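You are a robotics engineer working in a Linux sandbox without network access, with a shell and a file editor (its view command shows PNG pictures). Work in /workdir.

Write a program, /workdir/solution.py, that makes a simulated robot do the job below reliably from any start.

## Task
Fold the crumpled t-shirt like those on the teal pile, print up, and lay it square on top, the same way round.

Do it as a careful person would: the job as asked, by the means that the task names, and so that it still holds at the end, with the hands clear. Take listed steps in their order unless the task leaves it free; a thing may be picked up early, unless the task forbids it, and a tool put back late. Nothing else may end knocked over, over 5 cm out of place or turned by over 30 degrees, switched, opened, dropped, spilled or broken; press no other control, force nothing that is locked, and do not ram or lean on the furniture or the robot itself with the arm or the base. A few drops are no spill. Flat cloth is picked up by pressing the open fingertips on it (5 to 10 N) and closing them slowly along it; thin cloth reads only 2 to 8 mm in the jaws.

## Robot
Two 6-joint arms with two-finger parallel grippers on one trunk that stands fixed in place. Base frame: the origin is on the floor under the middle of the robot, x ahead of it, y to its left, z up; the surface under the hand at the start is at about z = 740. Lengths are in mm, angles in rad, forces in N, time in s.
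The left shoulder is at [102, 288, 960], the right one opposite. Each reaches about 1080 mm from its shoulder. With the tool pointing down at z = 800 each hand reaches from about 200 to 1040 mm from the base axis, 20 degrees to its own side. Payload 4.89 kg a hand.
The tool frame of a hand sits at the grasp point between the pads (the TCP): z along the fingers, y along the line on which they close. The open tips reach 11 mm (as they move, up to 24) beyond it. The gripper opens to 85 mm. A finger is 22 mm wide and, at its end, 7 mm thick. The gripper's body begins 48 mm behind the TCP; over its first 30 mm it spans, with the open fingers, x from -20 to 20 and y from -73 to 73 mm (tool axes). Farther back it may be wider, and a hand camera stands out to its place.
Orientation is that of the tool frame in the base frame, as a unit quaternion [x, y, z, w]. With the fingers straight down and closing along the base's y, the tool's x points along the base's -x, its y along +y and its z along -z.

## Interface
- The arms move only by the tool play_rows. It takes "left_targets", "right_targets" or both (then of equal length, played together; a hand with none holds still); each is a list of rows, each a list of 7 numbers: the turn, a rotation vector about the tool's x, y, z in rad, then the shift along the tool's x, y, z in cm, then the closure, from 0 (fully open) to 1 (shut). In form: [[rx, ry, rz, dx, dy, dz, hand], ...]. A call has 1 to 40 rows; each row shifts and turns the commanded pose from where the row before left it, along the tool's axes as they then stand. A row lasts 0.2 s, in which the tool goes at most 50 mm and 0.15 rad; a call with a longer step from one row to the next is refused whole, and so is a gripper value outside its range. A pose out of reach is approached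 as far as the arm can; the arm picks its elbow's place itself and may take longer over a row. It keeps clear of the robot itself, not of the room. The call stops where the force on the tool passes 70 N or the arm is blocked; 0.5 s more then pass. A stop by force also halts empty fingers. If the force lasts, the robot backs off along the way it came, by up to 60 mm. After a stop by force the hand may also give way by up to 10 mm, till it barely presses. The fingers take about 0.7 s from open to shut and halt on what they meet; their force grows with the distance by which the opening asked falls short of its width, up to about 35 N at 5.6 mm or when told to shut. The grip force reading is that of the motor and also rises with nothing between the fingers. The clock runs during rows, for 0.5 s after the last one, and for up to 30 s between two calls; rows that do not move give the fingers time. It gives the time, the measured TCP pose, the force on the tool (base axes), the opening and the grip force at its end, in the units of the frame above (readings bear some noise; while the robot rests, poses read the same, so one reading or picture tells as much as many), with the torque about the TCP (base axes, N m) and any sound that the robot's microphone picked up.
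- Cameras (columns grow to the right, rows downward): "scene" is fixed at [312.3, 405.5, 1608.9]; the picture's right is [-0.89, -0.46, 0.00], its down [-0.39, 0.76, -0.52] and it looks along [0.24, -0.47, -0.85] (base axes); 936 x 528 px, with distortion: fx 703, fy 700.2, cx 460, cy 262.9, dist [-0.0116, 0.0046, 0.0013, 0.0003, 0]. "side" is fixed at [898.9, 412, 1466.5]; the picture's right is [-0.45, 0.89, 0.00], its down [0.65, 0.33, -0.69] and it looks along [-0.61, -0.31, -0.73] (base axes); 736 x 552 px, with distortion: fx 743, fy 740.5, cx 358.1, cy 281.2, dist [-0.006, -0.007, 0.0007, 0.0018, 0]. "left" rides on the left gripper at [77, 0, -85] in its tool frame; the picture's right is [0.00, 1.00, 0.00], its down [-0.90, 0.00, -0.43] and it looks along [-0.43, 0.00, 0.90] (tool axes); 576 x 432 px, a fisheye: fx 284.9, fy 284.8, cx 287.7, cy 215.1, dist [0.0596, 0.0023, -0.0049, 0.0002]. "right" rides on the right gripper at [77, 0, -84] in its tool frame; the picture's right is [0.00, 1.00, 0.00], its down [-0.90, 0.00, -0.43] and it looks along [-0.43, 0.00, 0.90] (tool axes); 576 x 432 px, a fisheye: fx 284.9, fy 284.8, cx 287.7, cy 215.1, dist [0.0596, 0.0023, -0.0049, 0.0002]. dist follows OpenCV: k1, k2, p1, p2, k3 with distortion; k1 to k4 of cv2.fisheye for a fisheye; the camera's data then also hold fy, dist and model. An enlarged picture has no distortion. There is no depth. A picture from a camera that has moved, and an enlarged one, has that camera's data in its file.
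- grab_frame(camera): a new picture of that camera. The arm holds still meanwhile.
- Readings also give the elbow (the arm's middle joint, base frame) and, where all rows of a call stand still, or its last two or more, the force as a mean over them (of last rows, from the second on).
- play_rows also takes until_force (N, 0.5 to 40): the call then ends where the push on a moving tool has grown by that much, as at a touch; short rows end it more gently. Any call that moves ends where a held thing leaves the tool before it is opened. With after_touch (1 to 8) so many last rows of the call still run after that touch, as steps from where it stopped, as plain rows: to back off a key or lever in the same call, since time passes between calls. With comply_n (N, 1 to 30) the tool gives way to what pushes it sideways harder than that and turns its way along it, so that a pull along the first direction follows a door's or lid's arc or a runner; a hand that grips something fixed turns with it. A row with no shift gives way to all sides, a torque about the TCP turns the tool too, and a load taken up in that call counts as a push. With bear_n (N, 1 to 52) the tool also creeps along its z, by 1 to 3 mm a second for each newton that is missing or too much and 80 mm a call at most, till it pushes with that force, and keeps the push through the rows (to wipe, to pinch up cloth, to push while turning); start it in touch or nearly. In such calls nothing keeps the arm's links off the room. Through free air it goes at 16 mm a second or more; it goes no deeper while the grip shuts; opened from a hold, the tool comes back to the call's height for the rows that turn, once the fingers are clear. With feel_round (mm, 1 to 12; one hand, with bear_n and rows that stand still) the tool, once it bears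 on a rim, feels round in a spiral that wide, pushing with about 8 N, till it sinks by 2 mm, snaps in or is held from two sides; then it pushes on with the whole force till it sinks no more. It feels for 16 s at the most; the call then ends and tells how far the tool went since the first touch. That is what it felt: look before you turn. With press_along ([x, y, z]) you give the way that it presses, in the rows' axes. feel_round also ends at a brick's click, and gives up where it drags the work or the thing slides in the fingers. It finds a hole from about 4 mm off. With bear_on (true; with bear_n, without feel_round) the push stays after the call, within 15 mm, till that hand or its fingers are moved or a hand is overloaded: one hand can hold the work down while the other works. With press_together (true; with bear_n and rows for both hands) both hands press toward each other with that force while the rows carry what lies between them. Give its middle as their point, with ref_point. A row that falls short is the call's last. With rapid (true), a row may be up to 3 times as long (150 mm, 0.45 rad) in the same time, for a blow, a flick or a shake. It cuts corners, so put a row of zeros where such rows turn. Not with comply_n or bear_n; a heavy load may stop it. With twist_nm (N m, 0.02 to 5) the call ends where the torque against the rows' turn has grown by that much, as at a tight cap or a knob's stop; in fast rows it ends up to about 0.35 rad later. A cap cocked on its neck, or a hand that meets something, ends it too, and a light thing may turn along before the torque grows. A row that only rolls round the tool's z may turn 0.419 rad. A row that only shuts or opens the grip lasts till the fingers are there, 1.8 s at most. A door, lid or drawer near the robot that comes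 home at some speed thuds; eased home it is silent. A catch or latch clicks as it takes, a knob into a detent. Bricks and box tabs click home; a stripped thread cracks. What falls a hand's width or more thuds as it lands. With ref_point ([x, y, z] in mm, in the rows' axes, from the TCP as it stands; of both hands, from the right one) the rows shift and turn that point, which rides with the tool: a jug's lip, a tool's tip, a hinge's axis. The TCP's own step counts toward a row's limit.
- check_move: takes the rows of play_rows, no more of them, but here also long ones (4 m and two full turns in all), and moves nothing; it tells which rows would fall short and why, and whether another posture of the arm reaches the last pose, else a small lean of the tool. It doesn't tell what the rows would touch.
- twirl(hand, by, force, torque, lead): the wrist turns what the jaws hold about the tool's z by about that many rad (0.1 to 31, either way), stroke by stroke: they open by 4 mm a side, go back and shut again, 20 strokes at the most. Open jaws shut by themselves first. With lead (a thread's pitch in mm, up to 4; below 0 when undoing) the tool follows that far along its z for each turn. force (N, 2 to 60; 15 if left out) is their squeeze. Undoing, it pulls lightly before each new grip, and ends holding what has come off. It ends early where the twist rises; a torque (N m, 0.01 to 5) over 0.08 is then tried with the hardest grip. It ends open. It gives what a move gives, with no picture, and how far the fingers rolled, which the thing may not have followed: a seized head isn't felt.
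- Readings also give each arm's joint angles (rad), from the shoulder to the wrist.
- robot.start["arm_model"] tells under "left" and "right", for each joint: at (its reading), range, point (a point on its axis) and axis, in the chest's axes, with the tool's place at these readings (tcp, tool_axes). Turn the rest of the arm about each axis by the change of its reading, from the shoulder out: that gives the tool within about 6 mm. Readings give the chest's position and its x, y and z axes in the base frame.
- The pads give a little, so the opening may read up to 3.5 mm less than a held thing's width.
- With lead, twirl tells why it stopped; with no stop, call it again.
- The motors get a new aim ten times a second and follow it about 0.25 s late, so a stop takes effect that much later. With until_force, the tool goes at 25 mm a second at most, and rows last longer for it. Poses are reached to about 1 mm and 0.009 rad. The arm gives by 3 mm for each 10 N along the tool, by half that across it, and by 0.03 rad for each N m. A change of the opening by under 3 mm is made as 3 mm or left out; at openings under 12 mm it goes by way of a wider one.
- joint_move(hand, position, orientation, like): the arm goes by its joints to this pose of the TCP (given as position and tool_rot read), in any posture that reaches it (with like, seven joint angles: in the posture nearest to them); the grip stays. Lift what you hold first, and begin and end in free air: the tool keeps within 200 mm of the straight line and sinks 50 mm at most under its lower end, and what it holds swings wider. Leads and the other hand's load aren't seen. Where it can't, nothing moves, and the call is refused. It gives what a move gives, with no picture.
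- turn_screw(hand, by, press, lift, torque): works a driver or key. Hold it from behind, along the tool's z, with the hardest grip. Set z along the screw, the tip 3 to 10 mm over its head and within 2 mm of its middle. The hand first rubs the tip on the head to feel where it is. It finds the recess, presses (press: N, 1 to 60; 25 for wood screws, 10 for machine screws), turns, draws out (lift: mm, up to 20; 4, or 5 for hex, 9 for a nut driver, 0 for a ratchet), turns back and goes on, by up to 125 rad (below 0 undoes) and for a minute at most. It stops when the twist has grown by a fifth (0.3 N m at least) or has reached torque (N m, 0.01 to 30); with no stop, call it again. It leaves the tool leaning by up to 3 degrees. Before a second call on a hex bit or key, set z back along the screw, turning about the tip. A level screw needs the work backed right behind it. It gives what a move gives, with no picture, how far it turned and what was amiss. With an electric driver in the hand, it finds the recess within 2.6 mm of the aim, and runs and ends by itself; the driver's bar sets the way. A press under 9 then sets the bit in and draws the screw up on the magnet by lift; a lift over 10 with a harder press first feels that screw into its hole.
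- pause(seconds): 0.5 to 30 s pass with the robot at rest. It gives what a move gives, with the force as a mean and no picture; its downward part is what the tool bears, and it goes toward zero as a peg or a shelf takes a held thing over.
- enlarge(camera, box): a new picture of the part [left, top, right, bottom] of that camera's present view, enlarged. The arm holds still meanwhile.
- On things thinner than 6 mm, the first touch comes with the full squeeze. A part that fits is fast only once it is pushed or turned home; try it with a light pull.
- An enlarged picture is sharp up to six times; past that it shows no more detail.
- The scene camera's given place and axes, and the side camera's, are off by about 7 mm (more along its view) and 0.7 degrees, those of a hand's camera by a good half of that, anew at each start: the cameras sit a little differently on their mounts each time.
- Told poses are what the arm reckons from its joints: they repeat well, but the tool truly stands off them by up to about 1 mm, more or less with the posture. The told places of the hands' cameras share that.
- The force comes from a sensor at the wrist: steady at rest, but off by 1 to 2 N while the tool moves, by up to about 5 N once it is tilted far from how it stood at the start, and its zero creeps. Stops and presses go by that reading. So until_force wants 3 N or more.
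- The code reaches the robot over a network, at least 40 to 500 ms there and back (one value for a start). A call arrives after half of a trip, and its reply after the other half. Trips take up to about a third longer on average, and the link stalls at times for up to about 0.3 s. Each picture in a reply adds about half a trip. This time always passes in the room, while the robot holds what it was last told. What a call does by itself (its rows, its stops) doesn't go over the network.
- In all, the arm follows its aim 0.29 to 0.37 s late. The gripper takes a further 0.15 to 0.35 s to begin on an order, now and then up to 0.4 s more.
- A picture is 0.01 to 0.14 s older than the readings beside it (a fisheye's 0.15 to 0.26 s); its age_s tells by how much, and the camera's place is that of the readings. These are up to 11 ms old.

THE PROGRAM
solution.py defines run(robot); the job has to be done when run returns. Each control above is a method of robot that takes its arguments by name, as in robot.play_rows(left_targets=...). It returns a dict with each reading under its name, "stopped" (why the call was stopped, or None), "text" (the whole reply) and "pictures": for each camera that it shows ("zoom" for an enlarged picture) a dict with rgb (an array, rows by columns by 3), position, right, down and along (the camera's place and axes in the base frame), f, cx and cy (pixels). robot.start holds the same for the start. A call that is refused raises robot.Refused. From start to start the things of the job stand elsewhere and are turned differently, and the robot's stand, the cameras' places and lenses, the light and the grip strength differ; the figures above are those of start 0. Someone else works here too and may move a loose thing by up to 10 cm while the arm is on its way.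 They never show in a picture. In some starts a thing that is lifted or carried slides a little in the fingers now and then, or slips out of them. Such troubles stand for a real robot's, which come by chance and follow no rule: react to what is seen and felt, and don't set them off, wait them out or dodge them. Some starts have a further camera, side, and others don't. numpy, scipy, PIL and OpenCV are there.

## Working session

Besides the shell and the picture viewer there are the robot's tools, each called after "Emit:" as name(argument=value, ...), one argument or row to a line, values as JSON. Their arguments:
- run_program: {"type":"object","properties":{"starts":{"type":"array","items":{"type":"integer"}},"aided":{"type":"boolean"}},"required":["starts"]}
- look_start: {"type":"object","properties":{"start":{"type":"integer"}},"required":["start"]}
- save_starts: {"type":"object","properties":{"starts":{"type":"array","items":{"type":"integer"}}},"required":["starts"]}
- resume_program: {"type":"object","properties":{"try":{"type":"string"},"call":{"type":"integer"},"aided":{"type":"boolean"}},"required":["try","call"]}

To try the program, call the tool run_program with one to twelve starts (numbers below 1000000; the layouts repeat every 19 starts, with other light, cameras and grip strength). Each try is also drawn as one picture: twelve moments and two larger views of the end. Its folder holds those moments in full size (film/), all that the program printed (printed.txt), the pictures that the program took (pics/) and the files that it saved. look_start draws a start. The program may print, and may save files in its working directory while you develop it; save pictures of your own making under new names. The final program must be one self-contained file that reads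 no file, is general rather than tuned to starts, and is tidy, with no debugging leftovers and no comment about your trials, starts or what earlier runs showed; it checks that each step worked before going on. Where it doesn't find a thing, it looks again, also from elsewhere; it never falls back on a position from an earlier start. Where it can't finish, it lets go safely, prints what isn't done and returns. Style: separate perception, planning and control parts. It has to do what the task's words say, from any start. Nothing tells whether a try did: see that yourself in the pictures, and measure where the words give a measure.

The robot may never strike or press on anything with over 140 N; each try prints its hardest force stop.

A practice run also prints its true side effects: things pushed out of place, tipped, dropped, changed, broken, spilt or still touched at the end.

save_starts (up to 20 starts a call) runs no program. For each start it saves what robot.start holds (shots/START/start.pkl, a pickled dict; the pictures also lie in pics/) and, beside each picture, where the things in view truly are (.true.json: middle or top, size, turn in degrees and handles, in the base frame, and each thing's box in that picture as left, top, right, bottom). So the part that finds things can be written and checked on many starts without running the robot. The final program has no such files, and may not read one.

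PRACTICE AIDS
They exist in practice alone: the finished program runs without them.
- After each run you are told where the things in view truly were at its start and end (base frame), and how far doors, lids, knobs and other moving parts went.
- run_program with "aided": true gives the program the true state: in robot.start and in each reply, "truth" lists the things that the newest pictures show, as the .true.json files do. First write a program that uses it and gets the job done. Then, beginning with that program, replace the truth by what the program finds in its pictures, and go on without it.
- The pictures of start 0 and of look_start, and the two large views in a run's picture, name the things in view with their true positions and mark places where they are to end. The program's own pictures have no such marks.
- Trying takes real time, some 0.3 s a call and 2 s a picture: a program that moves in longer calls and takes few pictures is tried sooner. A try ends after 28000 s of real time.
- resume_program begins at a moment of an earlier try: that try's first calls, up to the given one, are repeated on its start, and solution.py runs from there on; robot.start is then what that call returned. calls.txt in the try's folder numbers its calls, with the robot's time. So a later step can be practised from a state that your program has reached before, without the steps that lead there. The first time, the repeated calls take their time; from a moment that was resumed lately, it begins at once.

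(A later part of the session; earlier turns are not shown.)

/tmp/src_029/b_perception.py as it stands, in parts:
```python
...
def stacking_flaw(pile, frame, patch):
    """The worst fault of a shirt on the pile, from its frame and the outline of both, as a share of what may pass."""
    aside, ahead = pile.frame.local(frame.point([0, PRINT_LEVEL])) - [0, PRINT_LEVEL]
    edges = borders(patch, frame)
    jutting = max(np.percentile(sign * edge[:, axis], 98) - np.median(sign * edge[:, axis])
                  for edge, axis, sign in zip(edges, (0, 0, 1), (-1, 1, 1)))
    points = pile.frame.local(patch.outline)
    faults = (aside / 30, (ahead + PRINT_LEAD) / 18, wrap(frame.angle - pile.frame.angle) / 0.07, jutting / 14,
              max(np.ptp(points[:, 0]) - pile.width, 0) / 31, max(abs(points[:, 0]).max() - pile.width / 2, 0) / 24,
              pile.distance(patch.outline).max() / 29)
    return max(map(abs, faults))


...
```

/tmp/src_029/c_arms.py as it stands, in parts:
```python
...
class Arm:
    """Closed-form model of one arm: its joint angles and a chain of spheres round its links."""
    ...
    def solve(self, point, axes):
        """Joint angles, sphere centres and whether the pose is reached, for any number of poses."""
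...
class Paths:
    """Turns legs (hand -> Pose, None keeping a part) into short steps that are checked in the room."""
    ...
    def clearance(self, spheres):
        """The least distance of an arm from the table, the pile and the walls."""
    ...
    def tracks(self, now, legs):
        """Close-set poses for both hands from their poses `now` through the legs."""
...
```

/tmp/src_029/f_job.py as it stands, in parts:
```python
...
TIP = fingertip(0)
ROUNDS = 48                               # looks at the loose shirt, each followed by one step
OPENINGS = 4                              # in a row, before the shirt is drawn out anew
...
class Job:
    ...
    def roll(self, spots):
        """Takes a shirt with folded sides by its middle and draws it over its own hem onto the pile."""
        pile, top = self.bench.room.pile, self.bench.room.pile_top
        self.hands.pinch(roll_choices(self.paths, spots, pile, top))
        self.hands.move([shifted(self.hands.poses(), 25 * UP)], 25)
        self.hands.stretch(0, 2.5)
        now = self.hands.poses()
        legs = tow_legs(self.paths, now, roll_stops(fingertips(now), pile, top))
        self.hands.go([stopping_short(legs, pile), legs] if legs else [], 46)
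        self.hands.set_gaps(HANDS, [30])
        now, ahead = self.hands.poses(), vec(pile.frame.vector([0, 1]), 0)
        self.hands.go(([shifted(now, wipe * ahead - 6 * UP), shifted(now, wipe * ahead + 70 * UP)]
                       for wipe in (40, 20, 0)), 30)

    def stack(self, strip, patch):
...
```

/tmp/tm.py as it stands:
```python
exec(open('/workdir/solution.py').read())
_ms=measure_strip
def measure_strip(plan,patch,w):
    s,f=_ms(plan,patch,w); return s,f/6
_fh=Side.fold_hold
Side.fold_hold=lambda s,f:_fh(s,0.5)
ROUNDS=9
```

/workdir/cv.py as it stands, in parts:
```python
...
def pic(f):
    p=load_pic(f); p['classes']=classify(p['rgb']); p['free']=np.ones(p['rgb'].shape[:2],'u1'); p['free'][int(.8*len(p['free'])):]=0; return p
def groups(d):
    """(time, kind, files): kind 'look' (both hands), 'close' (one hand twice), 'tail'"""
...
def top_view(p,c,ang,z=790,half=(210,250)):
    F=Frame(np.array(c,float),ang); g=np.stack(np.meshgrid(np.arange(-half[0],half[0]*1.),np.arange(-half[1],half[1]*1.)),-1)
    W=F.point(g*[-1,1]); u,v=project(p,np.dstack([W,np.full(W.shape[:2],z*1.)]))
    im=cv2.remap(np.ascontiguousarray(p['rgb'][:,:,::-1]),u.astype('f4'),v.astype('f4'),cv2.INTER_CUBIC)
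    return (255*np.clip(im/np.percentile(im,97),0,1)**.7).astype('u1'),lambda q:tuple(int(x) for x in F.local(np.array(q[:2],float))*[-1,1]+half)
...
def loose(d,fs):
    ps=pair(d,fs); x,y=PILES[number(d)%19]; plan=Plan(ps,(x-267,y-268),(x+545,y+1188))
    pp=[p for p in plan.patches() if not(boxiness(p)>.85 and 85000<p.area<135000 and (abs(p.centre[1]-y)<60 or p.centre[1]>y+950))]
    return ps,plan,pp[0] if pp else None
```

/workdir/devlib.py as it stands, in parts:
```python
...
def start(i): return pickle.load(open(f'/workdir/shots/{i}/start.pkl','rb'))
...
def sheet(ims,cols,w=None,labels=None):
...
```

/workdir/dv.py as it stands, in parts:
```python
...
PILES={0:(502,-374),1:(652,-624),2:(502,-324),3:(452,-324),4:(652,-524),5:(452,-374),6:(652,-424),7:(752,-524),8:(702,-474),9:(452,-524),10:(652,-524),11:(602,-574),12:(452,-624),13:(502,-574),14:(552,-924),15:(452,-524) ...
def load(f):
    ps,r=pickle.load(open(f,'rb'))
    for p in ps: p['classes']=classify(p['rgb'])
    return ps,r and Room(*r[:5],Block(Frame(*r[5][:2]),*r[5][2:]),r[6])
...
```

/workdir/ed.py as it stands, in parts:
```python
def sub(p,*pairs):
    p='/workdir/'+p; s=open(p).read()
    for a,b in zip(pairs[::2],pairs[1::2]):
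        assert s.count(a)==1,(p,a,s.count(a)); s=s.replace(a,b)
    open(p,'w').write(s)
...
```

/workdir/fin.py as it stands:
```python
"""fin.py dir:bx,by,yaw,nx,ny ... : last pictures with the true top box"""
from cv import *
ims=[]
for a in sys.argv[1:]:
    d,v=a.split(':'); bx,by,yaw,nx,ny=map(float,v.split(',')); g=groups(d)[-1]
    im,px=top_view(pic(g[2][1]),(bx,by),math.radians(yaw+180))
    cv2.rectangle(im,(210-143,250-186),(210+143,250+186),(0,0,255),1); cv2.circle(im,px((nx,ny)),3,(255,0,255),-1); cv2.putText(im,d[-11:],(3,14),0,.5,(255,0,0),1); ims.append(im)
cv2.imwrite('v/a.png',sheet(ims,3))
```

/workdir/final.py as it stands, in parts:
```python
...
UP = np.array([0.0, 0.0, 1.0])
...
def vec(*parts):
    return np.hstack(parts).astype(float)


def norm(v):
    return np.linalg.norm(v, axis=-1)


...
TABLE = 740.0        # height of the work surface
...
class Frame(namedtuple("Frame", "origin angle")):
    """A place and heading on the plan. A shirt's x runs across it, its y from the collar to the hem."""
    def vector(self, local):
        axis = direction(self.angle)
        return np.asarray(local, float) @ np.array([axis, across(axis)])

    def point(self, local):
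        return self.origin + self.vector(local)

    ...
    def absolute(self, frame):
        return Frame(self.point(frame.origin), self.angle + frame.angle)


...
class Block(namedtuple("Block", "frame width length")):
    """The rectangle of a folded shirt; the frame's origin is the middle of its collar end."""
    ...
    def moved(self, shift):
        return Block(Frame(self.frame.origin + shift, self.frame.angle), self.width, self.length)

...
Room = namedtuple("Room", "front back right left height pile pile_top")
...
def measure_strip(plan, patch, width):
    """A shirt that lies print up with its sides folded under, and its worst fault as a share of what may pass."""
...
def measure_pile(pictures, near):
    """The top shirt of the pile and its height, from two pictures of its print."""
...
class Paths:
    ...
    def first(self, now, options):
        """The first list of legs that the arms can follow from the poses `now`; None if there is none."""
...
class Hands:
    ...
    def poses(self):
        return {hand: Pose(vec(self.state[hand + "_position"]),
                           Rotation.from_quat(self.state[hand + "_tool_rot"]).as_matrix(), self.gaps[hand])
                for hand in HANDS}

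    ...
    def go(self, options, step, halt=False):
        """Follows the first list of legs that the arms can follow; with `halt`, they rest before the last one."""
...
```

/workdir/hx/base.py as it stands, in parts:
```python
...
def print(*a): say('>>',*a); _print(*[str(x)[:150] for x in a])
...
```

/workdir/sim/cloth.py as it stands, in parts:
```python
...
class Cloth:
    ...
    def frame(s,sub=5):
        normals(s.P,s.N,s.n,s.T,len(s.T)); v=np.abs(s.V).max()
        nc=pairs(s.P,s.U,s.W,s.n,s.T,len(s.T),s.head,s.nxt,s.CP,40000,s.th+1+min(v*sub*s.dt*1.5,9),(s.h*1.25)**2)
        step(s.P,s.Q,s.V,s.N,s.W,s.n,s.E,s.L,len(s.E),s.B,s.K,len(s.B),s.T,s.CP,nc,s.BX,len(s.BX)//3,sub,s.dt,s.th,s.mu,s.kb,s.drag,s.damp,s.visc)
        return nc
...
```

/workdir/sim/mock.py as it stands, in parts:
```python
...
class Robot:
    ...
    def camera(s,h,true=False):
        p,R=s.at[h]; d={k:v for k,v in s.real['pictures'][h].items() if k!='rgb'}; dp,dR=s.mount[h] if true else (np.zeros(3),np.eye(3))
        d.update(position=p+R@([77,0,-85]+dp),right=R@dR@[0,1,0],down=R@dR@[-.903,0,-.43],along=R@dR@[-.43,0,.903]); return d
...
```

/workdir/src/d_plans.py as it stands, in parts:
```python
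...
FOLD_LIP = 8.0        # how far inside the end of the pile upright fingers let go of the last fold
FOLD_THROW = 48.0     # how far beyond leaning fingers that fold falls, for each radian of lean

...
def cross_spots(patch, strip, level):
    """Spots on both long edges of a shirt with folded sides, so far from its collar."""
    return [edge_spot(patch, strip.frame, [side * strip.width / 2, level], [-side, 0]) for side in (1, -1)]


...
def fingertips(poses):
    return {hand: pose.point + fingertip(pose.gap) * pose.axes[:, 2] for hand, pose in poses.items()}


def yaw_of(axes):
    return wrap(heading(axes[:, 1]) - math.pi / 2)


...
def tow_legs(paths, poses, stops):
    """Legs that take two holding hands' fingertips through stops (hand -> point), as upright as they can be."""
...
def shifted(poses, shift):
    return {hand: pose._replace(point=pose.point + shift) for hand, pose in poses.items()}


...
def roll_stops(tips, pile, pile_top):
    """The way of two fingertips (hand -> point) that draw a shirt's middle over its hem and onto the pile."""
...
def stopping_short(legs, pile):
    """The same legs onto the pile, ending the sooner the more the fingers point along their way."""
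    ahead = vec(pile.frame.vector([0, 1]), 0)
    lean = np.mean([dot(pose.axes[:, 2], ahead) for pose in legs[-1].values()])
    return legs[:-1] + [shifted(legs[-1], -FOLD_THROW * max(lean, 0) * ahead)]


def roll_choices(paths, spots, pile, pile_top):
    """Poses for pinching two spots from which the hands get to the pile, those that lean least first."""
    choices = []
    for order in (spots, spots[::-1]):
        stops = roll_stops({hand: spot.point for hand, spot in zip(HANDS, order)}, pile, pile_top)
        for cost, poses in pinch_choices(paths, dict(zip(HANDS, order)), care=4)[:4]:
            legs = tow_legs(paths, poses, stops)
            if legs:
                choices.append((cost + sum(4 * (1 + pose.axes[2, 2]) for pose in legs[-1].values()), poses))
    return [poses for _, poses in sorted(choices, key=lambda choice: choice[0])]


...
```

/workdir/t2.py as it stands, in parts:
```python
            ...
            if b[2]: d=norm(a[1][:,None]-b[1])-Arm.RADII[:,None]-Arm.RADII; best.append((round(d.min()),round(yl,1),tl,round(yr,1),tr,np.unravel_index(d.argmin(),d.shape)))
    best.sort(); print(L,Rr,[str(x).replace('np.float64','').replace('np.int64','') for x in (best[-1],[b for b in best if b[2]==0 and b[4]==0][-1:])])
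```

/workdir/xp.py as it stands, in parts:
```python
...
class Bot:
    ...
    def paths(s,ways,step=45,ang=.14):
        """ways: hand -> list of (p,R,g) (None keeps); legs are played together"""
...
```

View /workdir/v/a.png

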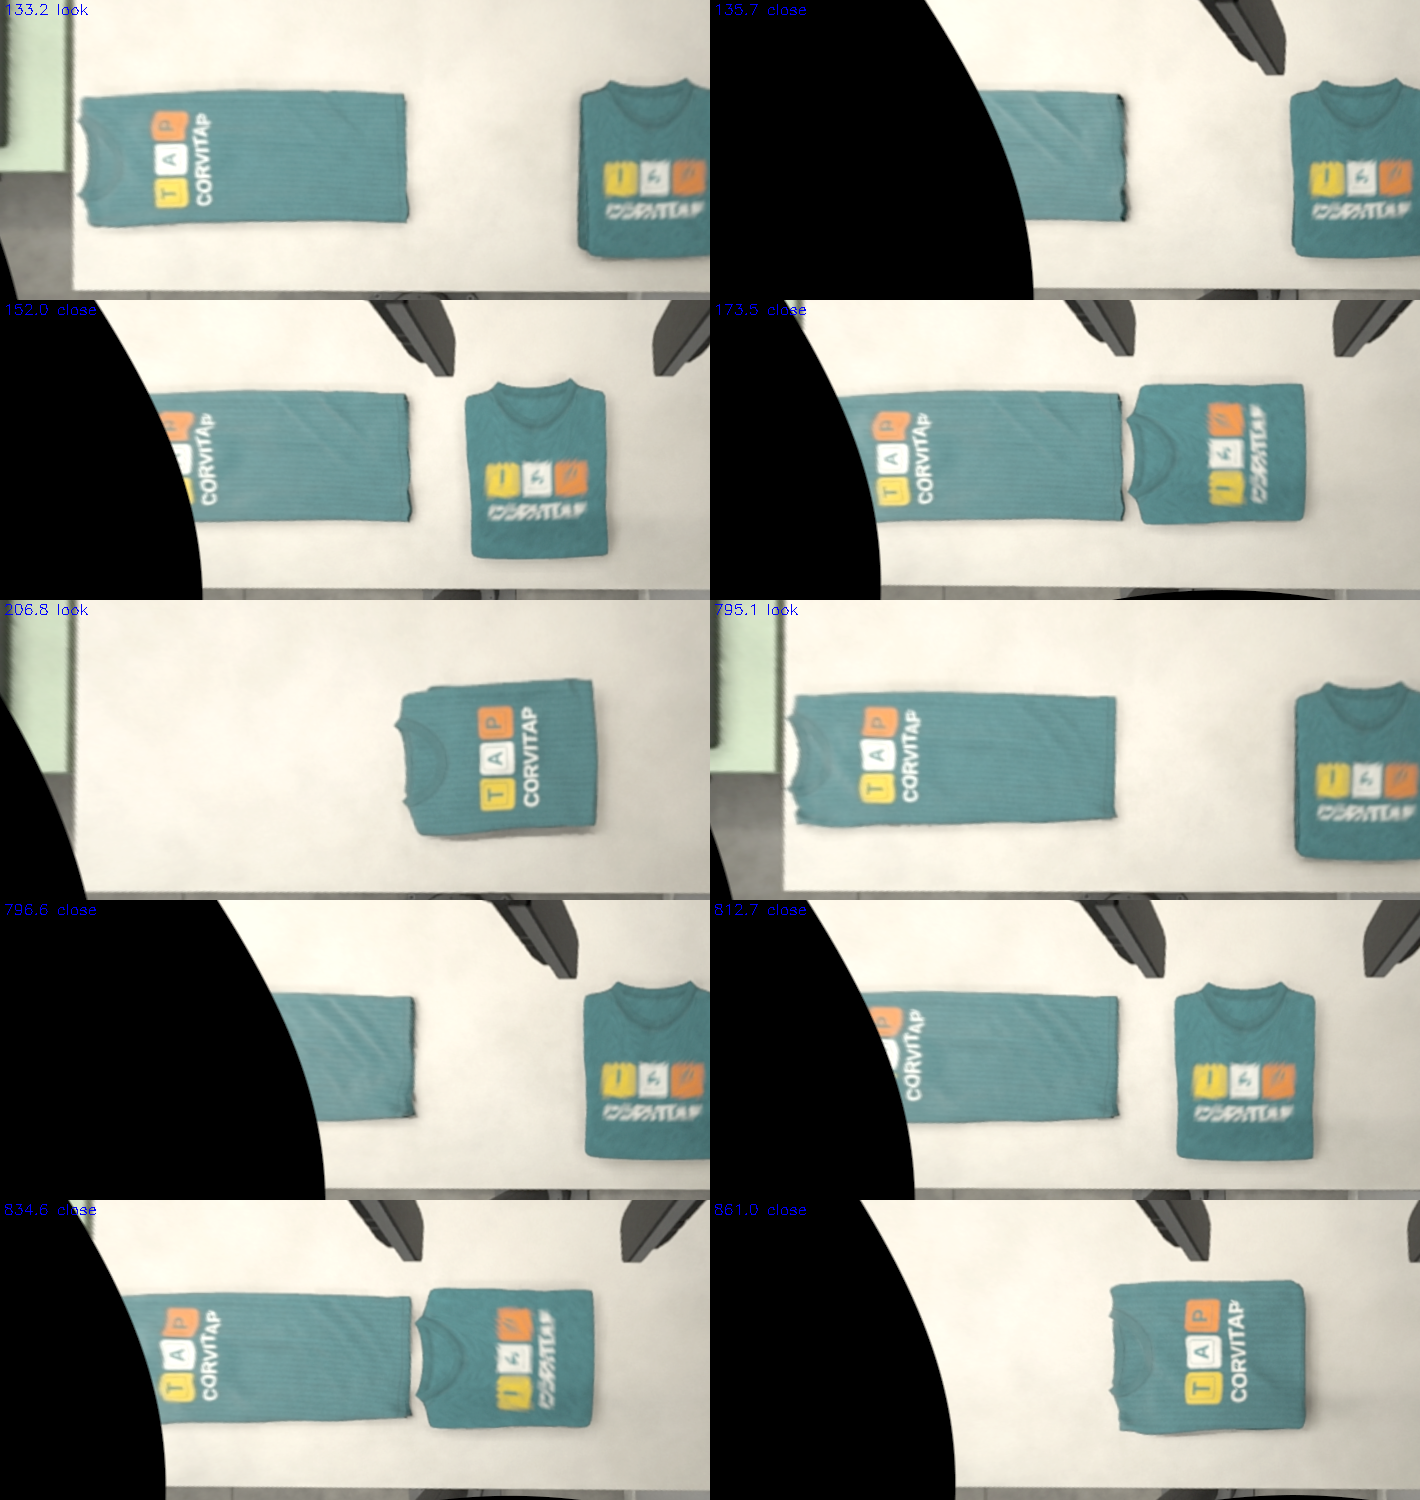

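```bash
cd /workdir; export OMP_NUM_THREADS=1; cat > /tmp/w70.py <<'E'
import sys; sys.path.insert(0,'/workdir')
from cv import *
from collections import Counter
d='runs/029_start70'; G=groups(d)
g=[g for g in G if g[1]=='look' and abs(g[0]-133)<1][0]; ps,plan,patch=loose(d,g[2]); strip,f=measure_strip(plan,patch,266)
x,y=PILES[13]; paths=Paths(pickle.load(open('/workdir/shots/13/start.pkl','rb')))
for dx,da in itertools.product((-20,-10,0,10,25),(-.03,0,.03)):
    pile=Block(strip.frame.absolute(Frame([0,strip.length+22],da)),282,355).moved([dx,0]); paths.room=Room(x-255,x+545,y-268,y+1188,TABLE,pile,771)
    ch=roll_choices(paths,cross_spots(patch,strip,381),pile,771)
    legs=tow_legs(paths,ch[0],roll_stops(fingertips(ch[0]),pile,771)); A=vec(pile.frame.vector([0,1]),0)
    now={h:p._replace(gap=30.) for h,p in stopping_short(legs,pile)[-1].items()}; out=[]
    for w in (40,20,0):
        for n,ls in ((1,[shifted(now,w*A-6*UP)]),(2,[shifted(now,w*A-6*UP),shifted(now,w*A+70*UP)])):
            try: paths.tracks(now,ls); out.append('ok')
            except Trouble as e: out.append(str(e)[4:])
    sp={h:paths.arms[h].solve(p.point,p.axes)[1] for h,p in now.items()}
    ap=norm(sp['left'][:,None]-sp['right'])-Arm.RADII[:,None]-Arm.RADII
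    print(dx,da,{h:(p.point.round(),p.axes[:2,2].round(2),round(yaw_of(p.axes),2)) for h,p in now.items()},round(ap.min()),np.unravel_index(ap.argmin(),ap.shape),[round(float(paths.clearance(s))) for s in sp.values()],out)
E
python3 /tmp/w70.py 2>&1 | sed 's/array//g; s/np.int64//g; s/np.float64//g' | cut -c1-420; sed -n 1,60p src/c_arms.py
```

```text
-20 -0.03 {'left': (([ 378., -437.,  820.]), ([ 0.15, -0.29]), -0.0), 'right': (([ 617., -447.,  821.]), ([-0.15,  0.  ]), 0.02)} 42 ((11), (1)) [65, 84] ['ok', 'arms would meet', 'ok', 'arms would meet', 'ok', 'arms would meet']
-20 0 {'left': (([ 388., -441.,  820.]), ([ 0.15, -0.29]), -0.0), 'right': (([ 628., -444.,  821.]), ([-0.15,  0.  ]), 0.02)} 46 ((11), (1)) [65, 84] ['ok', 'arms would meet', 'ok', 'ok', 'ok', 'ok']
-20 0.03 {'left': (([ 398., -444.,  820.]), ([ 0.15, -0.29]), -0.0), 'right': (([ 638., -440.,  821.]), ([-0.15,  0.  ]), 0.02)} 52 ((11), (1)) [65, 84] ['ok', 'ok', 'ok', 'ok', 'ok', 'ok']
-10 -0.03 {'left': (([ 388., -437.,  820.]), ([ 0.15, -0.29]), -0.0), 'right': (([ 627., -447.,  821.]), ([-0.15,  0.  ]), 0.02)} 46 ((11), (1)) [65, 84] ['ok', 'arms would meet', 'ok', 'arms would meet', 'ok', 'ok']
-10 0 {'left': (([ 398., -451.,  820.]), ([ 0.15, -0.15]), 0.01), 'right': (([ 638., -454.,  820.]), ([-0.15,  0.15]), 0.01)} 31 ((11), (1)) [75, 75] ['ok', 'arms would meet', 'ok', 'arms would meet', 'ok', 'arms would meet']
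-10 0.03 {'left': (([ 408., -444.,  820.]), ([ 0.15, -0.29]), -0.0), 'right': (([ 648., -440.,  821.]), ([-0.15,  0.  ]), 0.02)} 57 ((11), (1)) [65, 84] ['ok', 'ok', 'ok', 'ok', 'ok', 'ok']
0 -0.03 {'left': (([ 398., -448.,  820.]), ([ 0.15, -0.15]), 0.01), 'right': (([ 637., -458.,  820.]), ([-0.15,  0.15]), 0.01)} 30 ((11), (1)) [75, 75] ['ok', 'arms would meet', 'ok', 'arms would meet', 'ok', 'arms would meet']
0 0 {'left': (([ 408., -451.,  820.]), ([ 0.15, -0.15]), 0.01), 'right': (([ 648., -454.,  820.]), ([-0.15,  0.15]), 0.01)} 37 ((11), (1)) [75, 75] ['ok', 'arms would meet', 'ok', 'arms would meet', 'ok', 'ok']
0 0.03 {'left': (([ 418., -444.,  820.]), ([ 0.15, -0.29]), -0.0), 'right': (([ 658., -440.,  821.]), ([-0.15,  0.  ]), 0.02)} 62 ((11), (1)) [65, 84] ['ok', 'ok', 'ok', 'ok', 'ok', 'ok']
10 -0.03 {'left': (([ 408., -448.,  820.]), ([ 0.15, -0.15]), 0.01), 'right': (([ 647., -458.,  820.]), ([-0.15,  0.15]), 0.01)} 36 ((11), (1)) [75, 75] ['ok', 'arms would meet', 'ok', 'arms would meet', 'ok', 'ok']
10 0 {'left': (([ 418., -451.,  820.]), ([ 0.15, -0.15]), 0.01), 'right': (([ 658., -454.,  820.]), ([-0.15,  0.15]), 0.01)} 43 ((11), (1)) [75, 75] ['ok', 'arms would meet', 'ok', 'ok', 'ok', 'ok']
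10 0.03 {'left': (([ 425., -451.,  820.]), ([ 0.29, -0.15]), -0.01), 'right': (([ 668., -443.,  821.]), ([-0.15,  0.  ]), 0.02)} 34 ((11), (1)) [73, 84] ['ok', 'arms would meet', 'ok', 'arms would meet', 'ok', 'arms would meet']
25 -0.03 {'left': (([ 423., -448.,  820.]), ([ 0.15, -0.15]), 0.01), 'right': (([ 662., -458.,  820.]), ([-0.15,  0.15]), 0.01)} 44 ((11), (1)) [75, 75] ['ok', 'arms would meet', 'ok', 'ok', 'ok', 'ok']
25 0 {'left': (([ 433., -441.,  820.]), ([ 0.15, -0.29]), -0.0), 'right': (([ 673., -444.,  821.]), ([-0.15,  0.  ]), 0.02)} 69 ((11), (1)) [65, 84] ['ok', 'ok', 'ok', 'ok', 'ok', 'ok']
25 0.03 {'left': (([ 443., -444.,  820.]), ([ 0.15, -0.29]), -0.0), 'right': (([ 683., -440.,  821.]), ([-0.15,  0.  ]), 0.02)} 75 ((11), (1)) [65, 84] ['ok', 'ok', 'ok', 'ok', 'ok', 'ok']

# --------------------------------------------------------------------------
# Planning: arm paths
# --------------------------------------------------------------------------

Pose = namedtuple("Pose", "point axes gap", defaults=(None, None, None))
WALL_DOUBT = 14.0   # how much nearer than it was seen a wall may be


class Arm:
    """Closed-form model of one arm: its joint angles and a chain of spheres round its links."""

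    HAND_SPHERES = np.array([[0, 52, -55, 20], [0, -52, -55, 20], [80, 0, -100, 20],
                             [0, 0, -110, 45], [0, 0, -175, 45], [0, 0, -242, 55]], float)
    RADII = np.r_[[65] * 4, [58] * 2, [45] * 4, [55] * 2, HAND_SPHERES[:, 3]]

    def __init__(self, start, hand):
        model = start["arm_model"][hand]
        real = norm(np.array(model["axis"])) > 0.5
        points, axes = np.array(model["point"])[real], np.array(model["axis"])[real]
        links = norm(np.cross(np.diff(points, axis=0), axes[1]))
        self.side = SIDE[hand]
        self.limits = np.array(model["range"])[real]
        self.base = np.array(start["chest position"]) + points[0] @ np.array(start["chest axes"])
        self.upper, self.fore = links[1], links[2]
        self.offset = abs((points[4] - points[0]) @ axes[1])
        self.wrist = abs((points[5] - points[4]) @ axes[4])
        self.hand = (model["tcp"] - points[4]) @ model["tool_axes"][2]

    def _wrist(self, point, axes):
        """The arm's plane (outward, sideways), the wrist's offset and the forearm's end."""
        fingers = axes[..., 2]
        centre = point - self.hand * fingers - self.base
        radius = np.maximum(norm(centre[..., :2]), self.offset + 1)
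        pan = np.arctan2(centre[..., 1], centre[..., 0]) + self.side * np.arcsin(self.offset / radius)
        outward = np.stack([np.cos(pan), np.sin(pan), 0 * pan], -1)
        sideways = np.cross(UP, outward)
        link = unit(np.cross(fingers, sideways))
        end = centre - self.wrist * link + self.side * self.offset * sideways
        return pan, outward, sideways, link, end

    def slack(self, point, axes):
        """How much farther the arm could stretch at these poses."""
        return self.upper + self.fore - norm(self._wrist(point, axes)[-1])

    def solve(self, point, axes):
        """Joint angles, sphere centres and whether the pose is reached, for any number of poses."""
        pan, outward, sideways, link, end = self._wrist(point, axes)
        span = norm(end)
        elbow = np.arccos(np.clip((span ** 2 - self.upper ** 2 - self.fore ** 2)
                                  / (2 * self.upper * self.fore), -1, 1))
        lift = (np.arctan2(dot(end, outward), end[..., 2])
                - np.arctan2(self.fore * np.sin(elbow), self.upper + self.fore * np.cos(elbow)))
        bend = lift + elbow - np.arctan2(-link[..., 2], dot(link, outward))
        swing = np.arccos(np.clip(-self.side * dot(axes[..., 2], sideways), -1, 1))
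        roll = -self.side * np.arctan2(dot(np.cross(-link, axes[..., 0]), axes[..., 2]),
                                       dot(-link, axes[..., 0]))
        joints = np.stack([-self.side * pan, lift, elbow, bend, swing, roll], -1)
        reached = (np.all((joints > self.limits[:, 0] + 0.04) & (joints < self.limits[:, 1] - 0.04), -1)
                   & (span < self.upper + self.fore - 6) & (span > 175) & (np.sin(swing) > 0.25))
```

```bash
cd /workdir; export OMP_NUM_THREADS=1; python3 - <<'E'
from ed import *
sub('src/f_job.py','''        now, ahead = self.hands.poses(), vec(pile.frame.vector([0, 1]), 0)
        self.hands.go(([shifted(now, wipe * ahead - 6 * UP), shifted(now, wipe * ahead + 70 * UP)]
                       for wipe in (40, 20, 0)), 30)
''','''        self.hands.go(wipes(self.hands.poses(), pile), 30)
''','ROUNDS = 48 ','ROUNDS = 60 ')
sub('src/d_plans.py','FOLD_THROW = 48.0','FOLD_THROW = 32.0',
'''def roll_choices(paths, spots, pile, pile_top):''','''def wipes(poses, pile):
    """Ways for opened fingers to stroke the last fold flat and to rise from it, if need be away from the robot."""
    for way, away in itertools.product((40, 20, 0), (0, 30, 60)):
        wiped = shifted(poses, vec(pile.frame.vector([0, way]), -6))
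        yield [wiped, shifted(wiped, vec(away / 5, 0, 30)), shifted(wiped, vec(away, 0, 76))]


def roll_choices(paths, spots, pile, pile_top):''')
sub('src/b_perception.py','pile.width / 2, 0) / 24,','pile.width / 2, 0) / 22,')
E
python3 mk.py; python3 - <<'E'
s=open('/tmp/w70.py').read()
a=s.index('    for w in (40,20,0):'); s=s[:a]+"    print(dx,da,''.join('01'[bool(paths.first(now,[w]))] for w in wipes(now,pile)))\n"
open('/tmp/w71.py','w').write(s)
E
python3 /tmp/w71.py; head -20 dv.py
```

```text
-20 -0.03 001011011
-20 0 011111111
-20 0.03 111111111
-10 -0.03 011011111
-10 0 001001011
-10 0.03 111111111
0 -0.03 001001011
0 0 011011111
0 0.03 111111111
10 -0.03 001011111
10 0 011111111
10 0.03 011011011
25 -0.03 011111111
25 0 111111111
25 0.03 111111111
import pickle,glob,time,sys,re
for f in ('a_geometry','b_perception','c_arms','d_plans'): exec(compile(open(f'/workdir/src/{f}.py').read(),f,'exec'))
from devlib import load_pic, sheet, ortho
sys.path.insert(0,'/workdir/sim')
PILES={0:(502,-374),1:(652,-624),2:(502,-324),3:(452,-324),4:(652,-524),5:(452,-374),6:(652,-424),7:(752,-524),8:(702,-474),9:(452,-524),10:(652,-524),11:(602,-574),12:(452,-624),13:(502,-574),14:(552,-924),15:(452,-524),16:(702,-674),17:(502,-324),18:(452,-524)}
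def load(f):
    ps,r=pickle.load(open(f,'rb'))
    for p in ps: p['classes']=classify(p['rgb'])
    return ps,r and Room(*r[:5],Block(Frame(*r[5][:2]),*r[5][2:]),r[6])
def number(f): return int(re.search(r'start(\d+)',f).group(1))
def look(f):
    d=pickle.load(open(f,'rb')); p=Patch(d['mask'],d['origin']); m=Match.__new__(Match); m.squares=d['sq']; m.patch,m.frame,m.quality,m.print_up=p,Frame(*d['frame']),d['q'],d['up']
    sides=[Side(m,s) for s in (1,-1)]; sides.sort(key=lambda side: m.frame.vector([side.sign, 0])[0]); return d,p,m,sides
def canvas(d,S=4):
    im=cv2.resize(d['im'],None,fx=2/S,fy=2/S,interpolation=cv2.INTER_AREA)
    return np.ascontiguousarray(im),lambda q:(int((d['yr'][1]-q[1])/S),int((d['xr'][1]-q[0])/S))
```

```bash
cd /workdir; export OMP_NUM_THREADS=1; sed -n 1,80p solution.py; python3 - <<'E'
import ast,re
s=open('solution.py').read(); t=ast.parse(s)
names=[n.name for n in ast.walk(t) if isinstance(n,(ast.FunctionDef,ast.ClassDef))]+[x.id for n in t.body if isinstance(n,ast.Assign) for tt in n.targets for x in ast.walk(tt) if isinstance(x,ast.Name)]+[a.asname or a.name for n in t.body if isinstance(n,(ast.Import,ast.ImportFrom)) for a in n.names]
print('unused:',[n for n in names if len(re.findall(r'\b'+n+r'\b',s))<2 and not n.startswith('__')])
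print('file use:',re.findall(r'open\(|pickle|imwrite|truth|np\.load',s)); print(max(map(len,s.split('\n'))))
E
timeout 250 python3 loc.py /tmp/tm.py q 13 16 2>&1 | tail
```

```text
import itertools
import math
from collections import Counter, namedtuple
from contextlib import contextmanager, suppress

import cv2
import numpy as np
from scipy import ndimage as ndi
from scipy.spatial.transform import Rotation

HANDS = ("left", "right")
SIDE = {"left": 1, "right": -1}
OTHER = {"left": "right", "right": "left"}
UP = np.array([0.0, 0.0, 1.0])
FULL_GAP = 85.0


class Trouble(Exception):
    """A step cannot be planned or did not work."""


FAULTS = Trouble, ValueError, IndexError   # the last two arise where a picture shows too little to measure


# --------------------------------------------------------------------------
# Geometry
# --------------------------------------------------------------------------

def vec(*parts):
    return np.hstack(parts).astype(float)


def norm(v):
    return np.linalg.norm(v, axis=-1)


def unit(v):
    return v / np.maximum(norm(v), 1e-9)[..., None]


def dot(a, b):
    return (a * b).sum(-1)


def heading(v):
    return math.atan2(v[1], v[0])


def direction(angle):
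    return np.array([math.cos(angle), math.sin(angle)])


def across(v):
    """The plane vector a quarter turn to the left of v."""
    return np.stack([-v[..., 1], v[..., 0]], -1)


def wrap(angle, period=2 * math.pi):
    return (angle + period / 2) % period - period / 2


def rotation(turn):
    turn = np.asarray(turn, float)
    return Rotation.from_rotvec(turn.reshape(-1, 3)).as_matrix().reshape(turn.shape + (3,))


def turn_between(first, second):
    """The rotation vector from one orientation to another, in the axes of the first."""
    change = np.swapaxes(first, -1, -2) @ second
    return Rotation.from_matrix(change.reshape(-1, 3, 3)).as_rotvec().reshape(change.shape[:-1])


def tool_axes(yaw=0.0, tilt=0.0):
    """Fingers down and closing across the heading `yaw`, then tilted toward that heading."""
    return rotation([0, 0, yaw]) @ rotation([0, -tilt, 0]) @ np.diag([-1.0, 1.0, -1.0])




# --------------------------------------------------------------------------
unused: []
file use: []
126
16:16 real 72 sim 321 active 180 open 0.34  [] 
13:13 real 81 sim 302 active 159 open 0.3  [] 
```

```bash
cd /workdir; export OMP_NUM_THREADS=1; python3 - <<'E'
p='src/a_geometry.py'; s=open(p).read()
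s='''"""Folds a crumpled t-shirt and lays it square on its pile.

The shirt is drawn out and spread until it lies flat and print up. Its sides are folded under, the pile is
brought to its hem, the shirt is folded over onto it, and the pile is put back. Each step is checked by camera.
"""

'''+s
open(p,'w').write(s)
E
cat mk.py; cp solution.py /tmp/before.py
```

```text
"""concatenate the parts; with an argument, append a dev harness"""
import sys,glob
src='\n\n'.join(open(f).read() for f in sorted(glob.glob('/workdir/src/[a-z]_*.py')))
open('/workdir/final.py','w').write(src)
if len(sys.argv)>1:
    src+='\n\n'+open('/workdir/hx/base.py').read()+'\n\n'+''.join(open(f'/workdir/hx/{a}.py').read() for a in sys.argv[1:] if a!='base')
open('/workdir/solution.py','w').write(src)
```

```bash
cd /workdir; export OMP_NUM_THREADS=1; sed -i "s/src='\\\\n\\\\n'.join(open(f).read() for f/src='\\\\n\\\\n'.join(open(f).read().strip('\\\\n')+'\\\\n' for f/" mk.py; python3 mk.py; diff /tmp/before.py solution.py; python3 -c "
import ast
a=ast.parse(open('/tmp/before.py').read()); b=ast.parse(open('solution.py').read()); b.body=b.body[1:]
print('same code:',ast.dump(a)==ast.dump(b)); import solution; print(solution.run)"; rm -rf /tmp/src_030; cp -r src /tmp/src_030
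```

```text
0a1,6
> """Folds a crumpled t-shirt and lays it square on its pile.
> 
> The shirt is drawn out and spread until it lies flat and print up. Its sides are folded under, the pile is
> brought to its hem, the shirt is folded over onto it, and the pile is put back. Each step is checked by camera.
> """
> 
78,79d83
< 
< 
462d465
< 
636d638
< 
same code: True
<function run at 0x7f8587e2df80>
```

Emit:
run_program(
  starts=[61,62,66,67,72,74],
)

```text
start 61: the program ran to its end; ended at 645 s after 315 calls; force stops 0; side effects: none; picture: runs/030_start61/film.png
truly, at the start (base frame, mm): teal t-shirt middle [738.0, 65.0, 781.0], its own corners (two of the hem, then the upper outer ends) [[600.0, 103.0, 742.0], [737.0, 84.0, 741.0], [655.0, -15.0, 743.0], [665.0, 141.0, 741.0]], the middle of its top edge [878.0, 63.0, 749.0], 13% lying open; folded teal t-shirt middle [652.0, -524.0, 769.0], turned -89.0 degrees; folded teal t-shirt middle [669.0, -519.0, 749.0], turned -91.0 degrees
truly, at the end (base frame, mm): teal t-shirt middle [626.0, -522.0, 790.0], its own corners (two of the hem, then the upper outer ends) [[754.0, -445.0, 785.0], [737.0, -577.0, 788.0], [718.0, -483.0, 785.0], [697.0, -571.0, 794.0]], the middle of its top edge [822.0, -498.0, 781.0], 31% lying open; folded teal t-shirt middle [646.0, -521.0, 769.0], turned -91.0 degrees; folded teal t-shirt middle [661.0, -523.0, 749.0], turned -91.0 degrees
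9 s: drawing the shirt out.
51 s: opening the shirt out.
81 s: drawing the shirt out.
128 s: opening the shirt out.
151 s: opening the shirt out.
182 s: folding the sides under.
214 s: fetching the pile and folding the shirt onto it.
Trying again: the shirt does not lie square on the pile.
353 s: drawing the shirt out.
389 s: drawing the shirt out.
430 s: drawing the shirt out.
465 s: opening the shirt out.
488 s: opening the shirt out.
511 s: folding the sides under.
536 s: fetching the pile and folding the shirt onto it.
612 s: putting the pile back.
645 s: done.

start 62: the program ran to its end; ended at 613 s after 241 calls; force stops 0; side effects: none; picture: runs/030_start62/film.png
truly, at the start (base frame, mm): teal t-shirt middle [545.0, 225.0, 781.0], its own corners (two of the hem, then the upper outer ends) [[405.0, 251.0, 742.0], [543.0, 243.0, 741.0], [469.0, 138.0, 743.0], [466.0, 295.0, 741.0]], the middle of its top edge [685.0, 234.0, 749.0], 13% lying open
truly, at the end (base frame, mm): teal t-shirt middle [431.0, -369.0, 791.0], its own corners (two of the hem, then the upper outer ends) [[551.0, -283.0, 787.0], [538.0, -407.0, 789.0], [497.0, -312.0, 794.0], [501.0, -422.0, 801.0]], the middle of its top edge [614.0, -382.0, 782.0], 30% lying open; folded teal t-shirt middle [452.0, -370.0, 769.0], turned -89.0 degrees; folded teal t-shirt middle [466.0, -369.0, 749.0], turned -90.0 degrees
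15 s: drawing the shirt out.
62 s: drawing the shirt out.
115 s: drawing the shirt out.
169 s: opening the shirt out.
204 s: opening the shirt out.
232 s: drawing the shirt out.
283 s: opening the shirt out.
308 s: opening the shirt out.
344 s: drawing the shirt out.
396 s: opening the shirt out.
428 s: opening the shirt out.
461 s: folding the sides under.
495 s: fetching the pile and folding the shirt onto it.
574 s: putting the pile back.
612 s: done.

start 66: the program ran to its end; ended at 236 s after 118 calls; force stops 0; side effects: none; picture: runs/030_start66/film.png
truly, at the start (base frame, mm): teal t-shirt middle [441.0, 62.0, 781.0], its own corners (two of the hem, then the upper outer ends) [[334.0, 156.0, 742.0], [449.0, 78.0, 741.0], [331.0, 26.0, 743.0], [409.0, 162.0, 741.0]], the middle of its top edge [566.0, -3.0, 749.0], 13% lying open
truly, at the end (base frame, mm): teal t-shirt middle [437.0, -506.0, 791.0], its own corners (two of the hem, then the upper outer ends) [[555.0, -449.0, 785.0], [543.0, -542.0, 789.0], [517.0, -440.0, 789.0], [521.0, -550.0, 794.0]], the middle of its top edge [633.0, -486.0, 781.0], 30% lying open; folded teal t-shirt middle [448.0, -520.0, 769.0], turned -90.0 degrees; folded teal t-shirt middle [463.0, -519.0, 749.0], turned -90.0 degrees
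11 s: drawing the shirt out.
57 s: opening the shirt out.
84 s: opening the shirt out.
105 s: folding the sides under.
137 s: fetching the pile and folding the shirt onto it.
204 s: putting the pile back.
236 s: done.

start 67: the program ran to its end; ended at 307 s after 148 calls; force stops 0; side effects: none; picture: runs/030_start67/film.png
truly, at the start (base frame, mm): teal t-shirt middle [735.0, 71.0, 781.0], its own corners (two of the hem, then the upper outer ends) [[593.0, 56.0, 742.0], [728.0, 88.0, 741.0], [688.0, -34.0, 743.0], [640.0, 115.0, 741.0]], the middle of its top edge [867.0, 120.0, 749.0], 13% lying open; folded teal t-shirt middle [652.0, -524.0, 769.0], turned -89.0 degrees; folded teal t-shirt middle [669.0, -519.0, 749.0], turned -91.0 degrees
truly, at the end (base frame, mm): teal t-shirt middle [627.0, -522.0, 791.0], its own corners (two of the hem, then the upper outer ends) [[742.0, -391.0, 794.0], [735.0, -563.0, 789.0], [699.0, -494.0, 784.0], [703.0, -568.0, 801.0]], the middle of its top edge [821.0, -535.0, 781.0], 31% lying open; folded teal t-shirt middle [653.0, -523.0, 769.0], turned -90.0 degrees; folded teal t-shirt middle [668.0, -523.0, 749.0], turned -90.0 degrees
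12 s: drawing the shirt out.
49 s: drawing the shirt out.
98 s: opening the shirt out.
126 s: opening the shirt out.
154 s: opening the shirt out.
176 s: folding the sides under.
204 s: fetching the pile and folding the shirt onto it.
273 s: putting the pile back.
307 s: done.

start 72: the program ran to its end; ended at 248 s after 119 calls; force stops 0; side effects: none; picture: runs/030_start72/film.png
truly, at the start (base frame, mm): teal t-shirt middle [571.0, 1.0, 781.0], its own corners (two of the hem, then the upper outer ends) [[431.0, 31.0, 742.0], [569.0, 19.0, 741.0], [493.0, -84.0, 743.0], [494.0, 73.0, 741.0]], the middle of its top edge [711.0, 6.0, 749.0], 13% lying open
truly, at the end (base frame, mm): teal t-shirt middle [438.0, -509.0, 792.0], its own corners (two of the hem, then the upper outer ends) [[559.0, -464.0, 784.0], [557.0, -549.0, 788.0], [488.0, -466.0, 785.0], [507.0, -567.0, 793.0]], the middle of its top edge [628.0, -506.0, 781.0], 30% lying open; folded teal t-shirt middle [452.0, -524.0, 769.0], turned -91.0 degrees; folded teal t-shirt middle [467.0, -520.0, 749.0], turned -91.0 degrees
13 s: drawing the shirt out.
55 s: opening the shirt out.
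89 s: opening the shirt out.
112 s: folding the sides under.
141 s: fetching the pile and folding the shirt onto it.
214 s: putting the pile back.
248 s: done.

start 74: the program ran to its end; ended at 248 s after 120 calls; force stops 0; side effects: none; picture: runs/030_start74/film.png
truly, at the start (base frame, mm): teal t-shirt middle [596.0, 273.0, 781.0], its own corners (two of the hem, then the upper outer ends) [[455.0, 288.0, 742.0], [593.0, 291.0, 741.0], [528.0, 180.0, 743.0], [512.0, 336.0, 741.0]], the middle of its top edge [735.0, 293.0, 749.0], 13% lying open
truly, at the end (base frame, mm): teal t-shirt middle [483.0, -328.0, 792.0], its own corners (two of the hem, then the upper outer ends) [[598.0, -223.0, 789.0], [579.0, -366.0, 788.0], [561.0, -288.0, 786.0], [554.0, -378.0, 798.0]], the middle of its top edge [676.0, -329.0, 781.0], 30% lying open; folded teal t-shirt middle [495.0, -321.0, 769.0], turned -90.0 degrees; folded teal t-shirt middle [511.0, -322.0, 749.0], turned -90.0 degrees
12 s: drawing the shirt out.
49 s: opening the shirt out.
78 s: opening the shirt out.
105 s: folding the sides under.
140 s: fetching the pile and folding the shirt onto it.
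214 s: putting the pile back.
248 s: done.
```

```bash
cd /workdir; export OMP_NUM_THREADS=1; python3 fin.py runs/030_start61:646,-521,-91,822,-498 runs/030_start62:452,-370,-89,614,-382 runs/030_start66:448,-520,-90,633,-486 runs/030_start67:653,-523,-90,821,-535 runs/030_start72:452,-524,-91,628,-506 runs/030_start74:495,-321,-90,676,-329 && cp v/a.png v/fin30.png; ALL=1 timeout 400 python3 rj.py runs/030_start*
```

```text
030_start61 214.0 REJ strip w 269 l 681 off 3 collar [26. 20.] 19 | flaw 1.26 print [1. 7.] ang 0.014 box [-146.    0.] [148. 370.] jut [3, 6, 4]
030_start61 536.0 ok  strip w 268 l 675 off 6 collar [36. 17.] 17 | flaw 0.81 print [16. -2.] ang 0.04 box [-147.  -21.] [159. 367.] jut [5, 6, 5]
030_start62 495.0 ok  strip w 260 l 685 off -1 collar [-3. 13.] 13 | flaw 0.72 print [-0. -7.] ang -0.014 box [-149.   -8.] [154. 367.] jut [9, 10, 4]
030_start66 137.0 ok  strip w 262 l 677 off 1 collar [7. 9.] 7 | flaw 0.97 print [ 17. -20.] ang 0.025 box [-136.  -27.] [162. 362.] jut [11, 7, 1]
030_start67 204.0 ok  strip w 267 l 681 off 11 collar [12. 21.] 20 | flaw 0.83 print [ 7. -8.] ang -0.016 box [-149.   -6.] [159. 374.] jut [5, 6, 2]
030_start72 141.0 ok  strip w 266 l 686 off 14 collar [44. 23.] 23 | flaw 0.85 print [ 26. -13.] ang 0.011 box [-138.  -19.] [160. 362.] jut [4, 3, 2]
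030_start74 140.0 ok  strip w 267 l 689 off 13 collar [ 4. 19.] 15 | flaw 0.75 print [ 12. -29.] ang 0.005 box [-149.  -18.] [146. 360.] jut [4, 2, 3]
```

View /workdir/v/fin30.png

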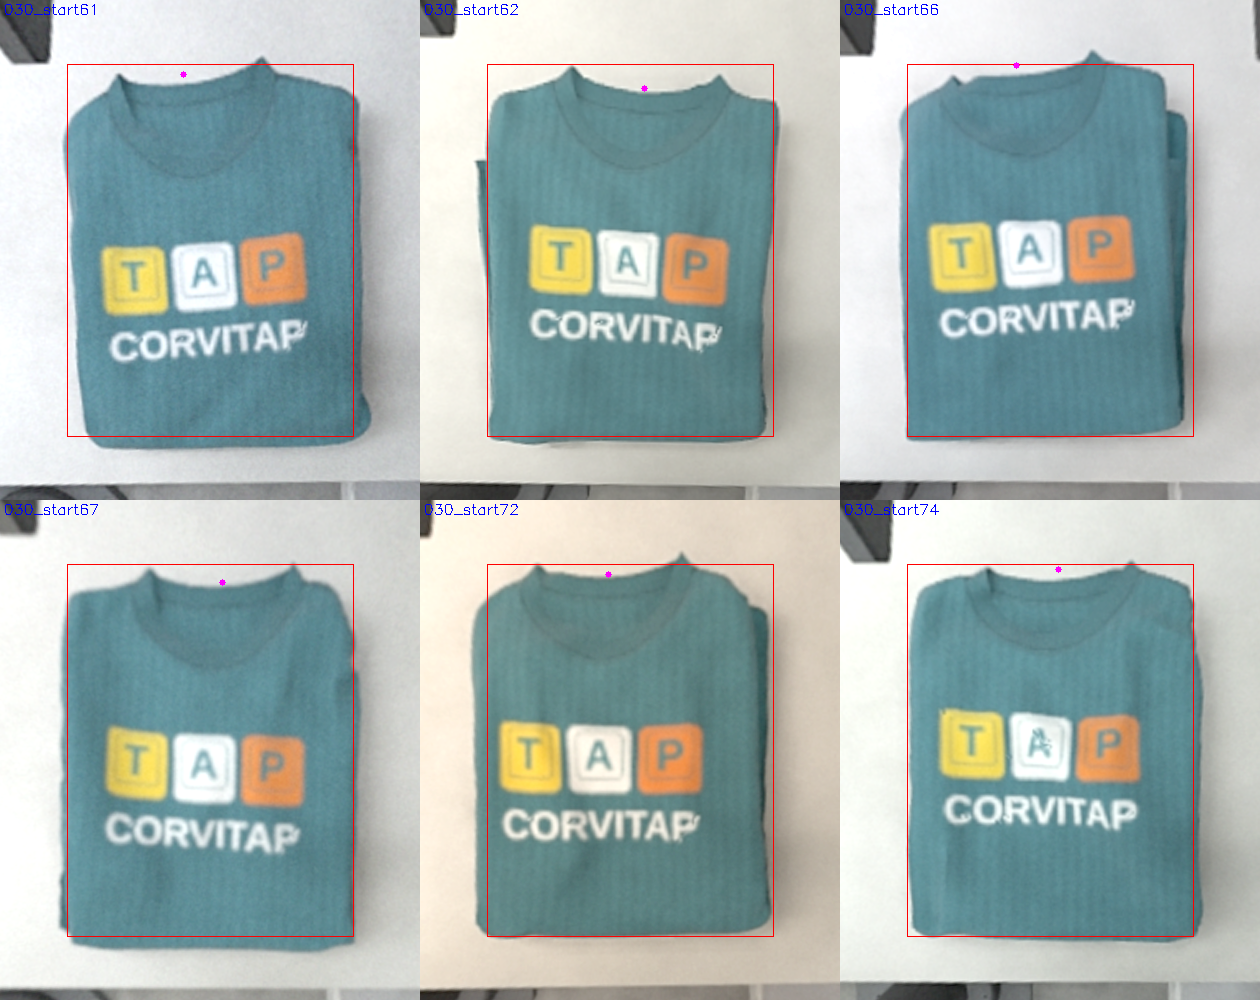

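```bash
cd /workdir; export OMP_NUM_THREADS=1; ls shots/4 shots/4/pics; python3 -c "
import json,glob
for f in sorted(glob.glob('shots/4/pics/*.true.json')):
    print(f); print(json.dumps(json.load(open(f)))[:1200])
"; cat > /tmp/pv.py <<'E'
import sys; sys.path.insert(0,'/workdir')
from cv import *
ims=[]
for d,(bx,by) in (('runs/030_start61',(652,-524)),('runs/030_start67',(652,-524)),('runs/029_start58',(652,-624))):
    g=[g for g in groups(d) if g[1]=='close'][0]
    for z in (779,):
        im,px=top_view(pic(g[2][1]),(bx,by),math.radians(-89+180),z)
        cv2.rectangle(im,(210-143,250-186),(210+143,250+186),(0,0,255),1); cv2.putText(im,d[-11:],(3,14),0,.5,(255,0,0),1); ims.append(im)
    print(measure_pile([pic(f) for f in g[2]],np.array([bx,by])))
cv2.imwrite('v/a.png',sheet(ims,3))
E
python3 /tmp/pv.py
```

```text
shots/4:
pics
start.pkl

shots/4/pics:
000_left.json
000_left.png
000_left.true.json
000_right.json
000_right.png
000_right.true.json
000_scene.json
000_scene.png
000_scene.true.json
000_side.json
000_side.png
000_side.true.json
shots/4/pics/000_left.true.json
{"time_s": 0.0, "things": [{"name": "teal t-shirt", "centre": [738.0, 65.0, 781.0], "corners": [[596.0, 101.0, 752.0], [729.0, -48.0, 769.0], [879.0, 69.0, 742.0], [751.0, 184.0, 751.0]], "top_z": 881.0, "own_corners": [[600.0, 103.0, 742.0], [737.0, 84.0, 741.0], [655.0, -15.0, 743.0], [665.0, 141.0, 741.0]], "lies_open": 0.13, "neck": [878.0, 62.0, 749.0], "box": [98, 123, 223, 275]}]}
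shots/4/pics/000_right.true.json
{"time_s": 0.0, "things": [{"name": "teal t-shirt", "centre": [738.0, 65.0, 781.0], "corners": [[596.0, 101.0, 752.0], [729.0, -48.0, 769.0], [879.0, 69.0, 742.0], [751.0, 184.0, 751.0]], "top_z": 881.0, "own_corners": [[600.0, 103.0, 742.0], [737.0, 84.0, 741.0], [655.0, -15.0, 743.0], [665.0, 141.0, 741.0]], "lies_open": 0.13, "neck": [878.0, 62.0, 749.0], "box": [339, 168, 465, 312]}]}
shots/4/pics/000_scene.true.json
{"time_s": 0.0, "things": [{"name": "teal t-shirt", "centre": [738.0, 65.0, 781.0], "corners": [[596.0, 101.0, 752.0], [729.0, -48.0, 769.0], [879.0, 69.0, 742.0], [751.0, 184.0, 751.0]], "top_z": 881.0, "own_corners": [[600.0, 103.0, 742.0], [737.0, 84.0, 741.0], [655.0, -15.0, 743.0], [665.0, 141.0, 741.0]], "lies_open": 0.13, "neck": [878.0, 62.0, 749.0], "box": [386, 157, 558, 354]}]}
shots/4/pics/000_side.true.json
{"time_s": 0.0, "things": [{"name": "teal t-shirt", "centre": [738.0, 65.0, 781.0], "corners": [[596.0, 101.0, 752.0], [729.0, -48.0, 769.0], [879.0, 69.0, 742.0], [751.0, 184.0, 751.0]], "top_z": 881.0, "own_corners": [[600.0, 103.0, 742.0], [737.0, 84.0, 741.0], [655.0, -15.0, 743.0], [665.0, 141.0, 741.0]], "lies_open": 0.13, "neck": [878.0, 62.0, 749.0], "box": [382, 393, 616, 564]}]}
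(Block(frame=Frame(origin=array([ 822.49858903, -532.25629356]), angle=np.float64(1.574590756506447)), width=np.float64(290.59514957430775), length=np.float64(358.1179333236225)), np.float64(752.8558352994656))
(Block(frame=Frame(origin=array([ 823.99891792, -529.34871393]), angle=np.float64(1.5741192210386858)), width=np.float64(284.1715843771427), length=np.float64(353.65207994314426)), np.float64(779.0769870335696))
(Block(frame=Frame(origin=array([ 823.99658948, -622.09375145]), angle=np.float64(1.5766955883324179)), width=np.float64(280.1979953740895), length=np.float64(354.53921427196525)), np.float64(769.6905436468661))
```

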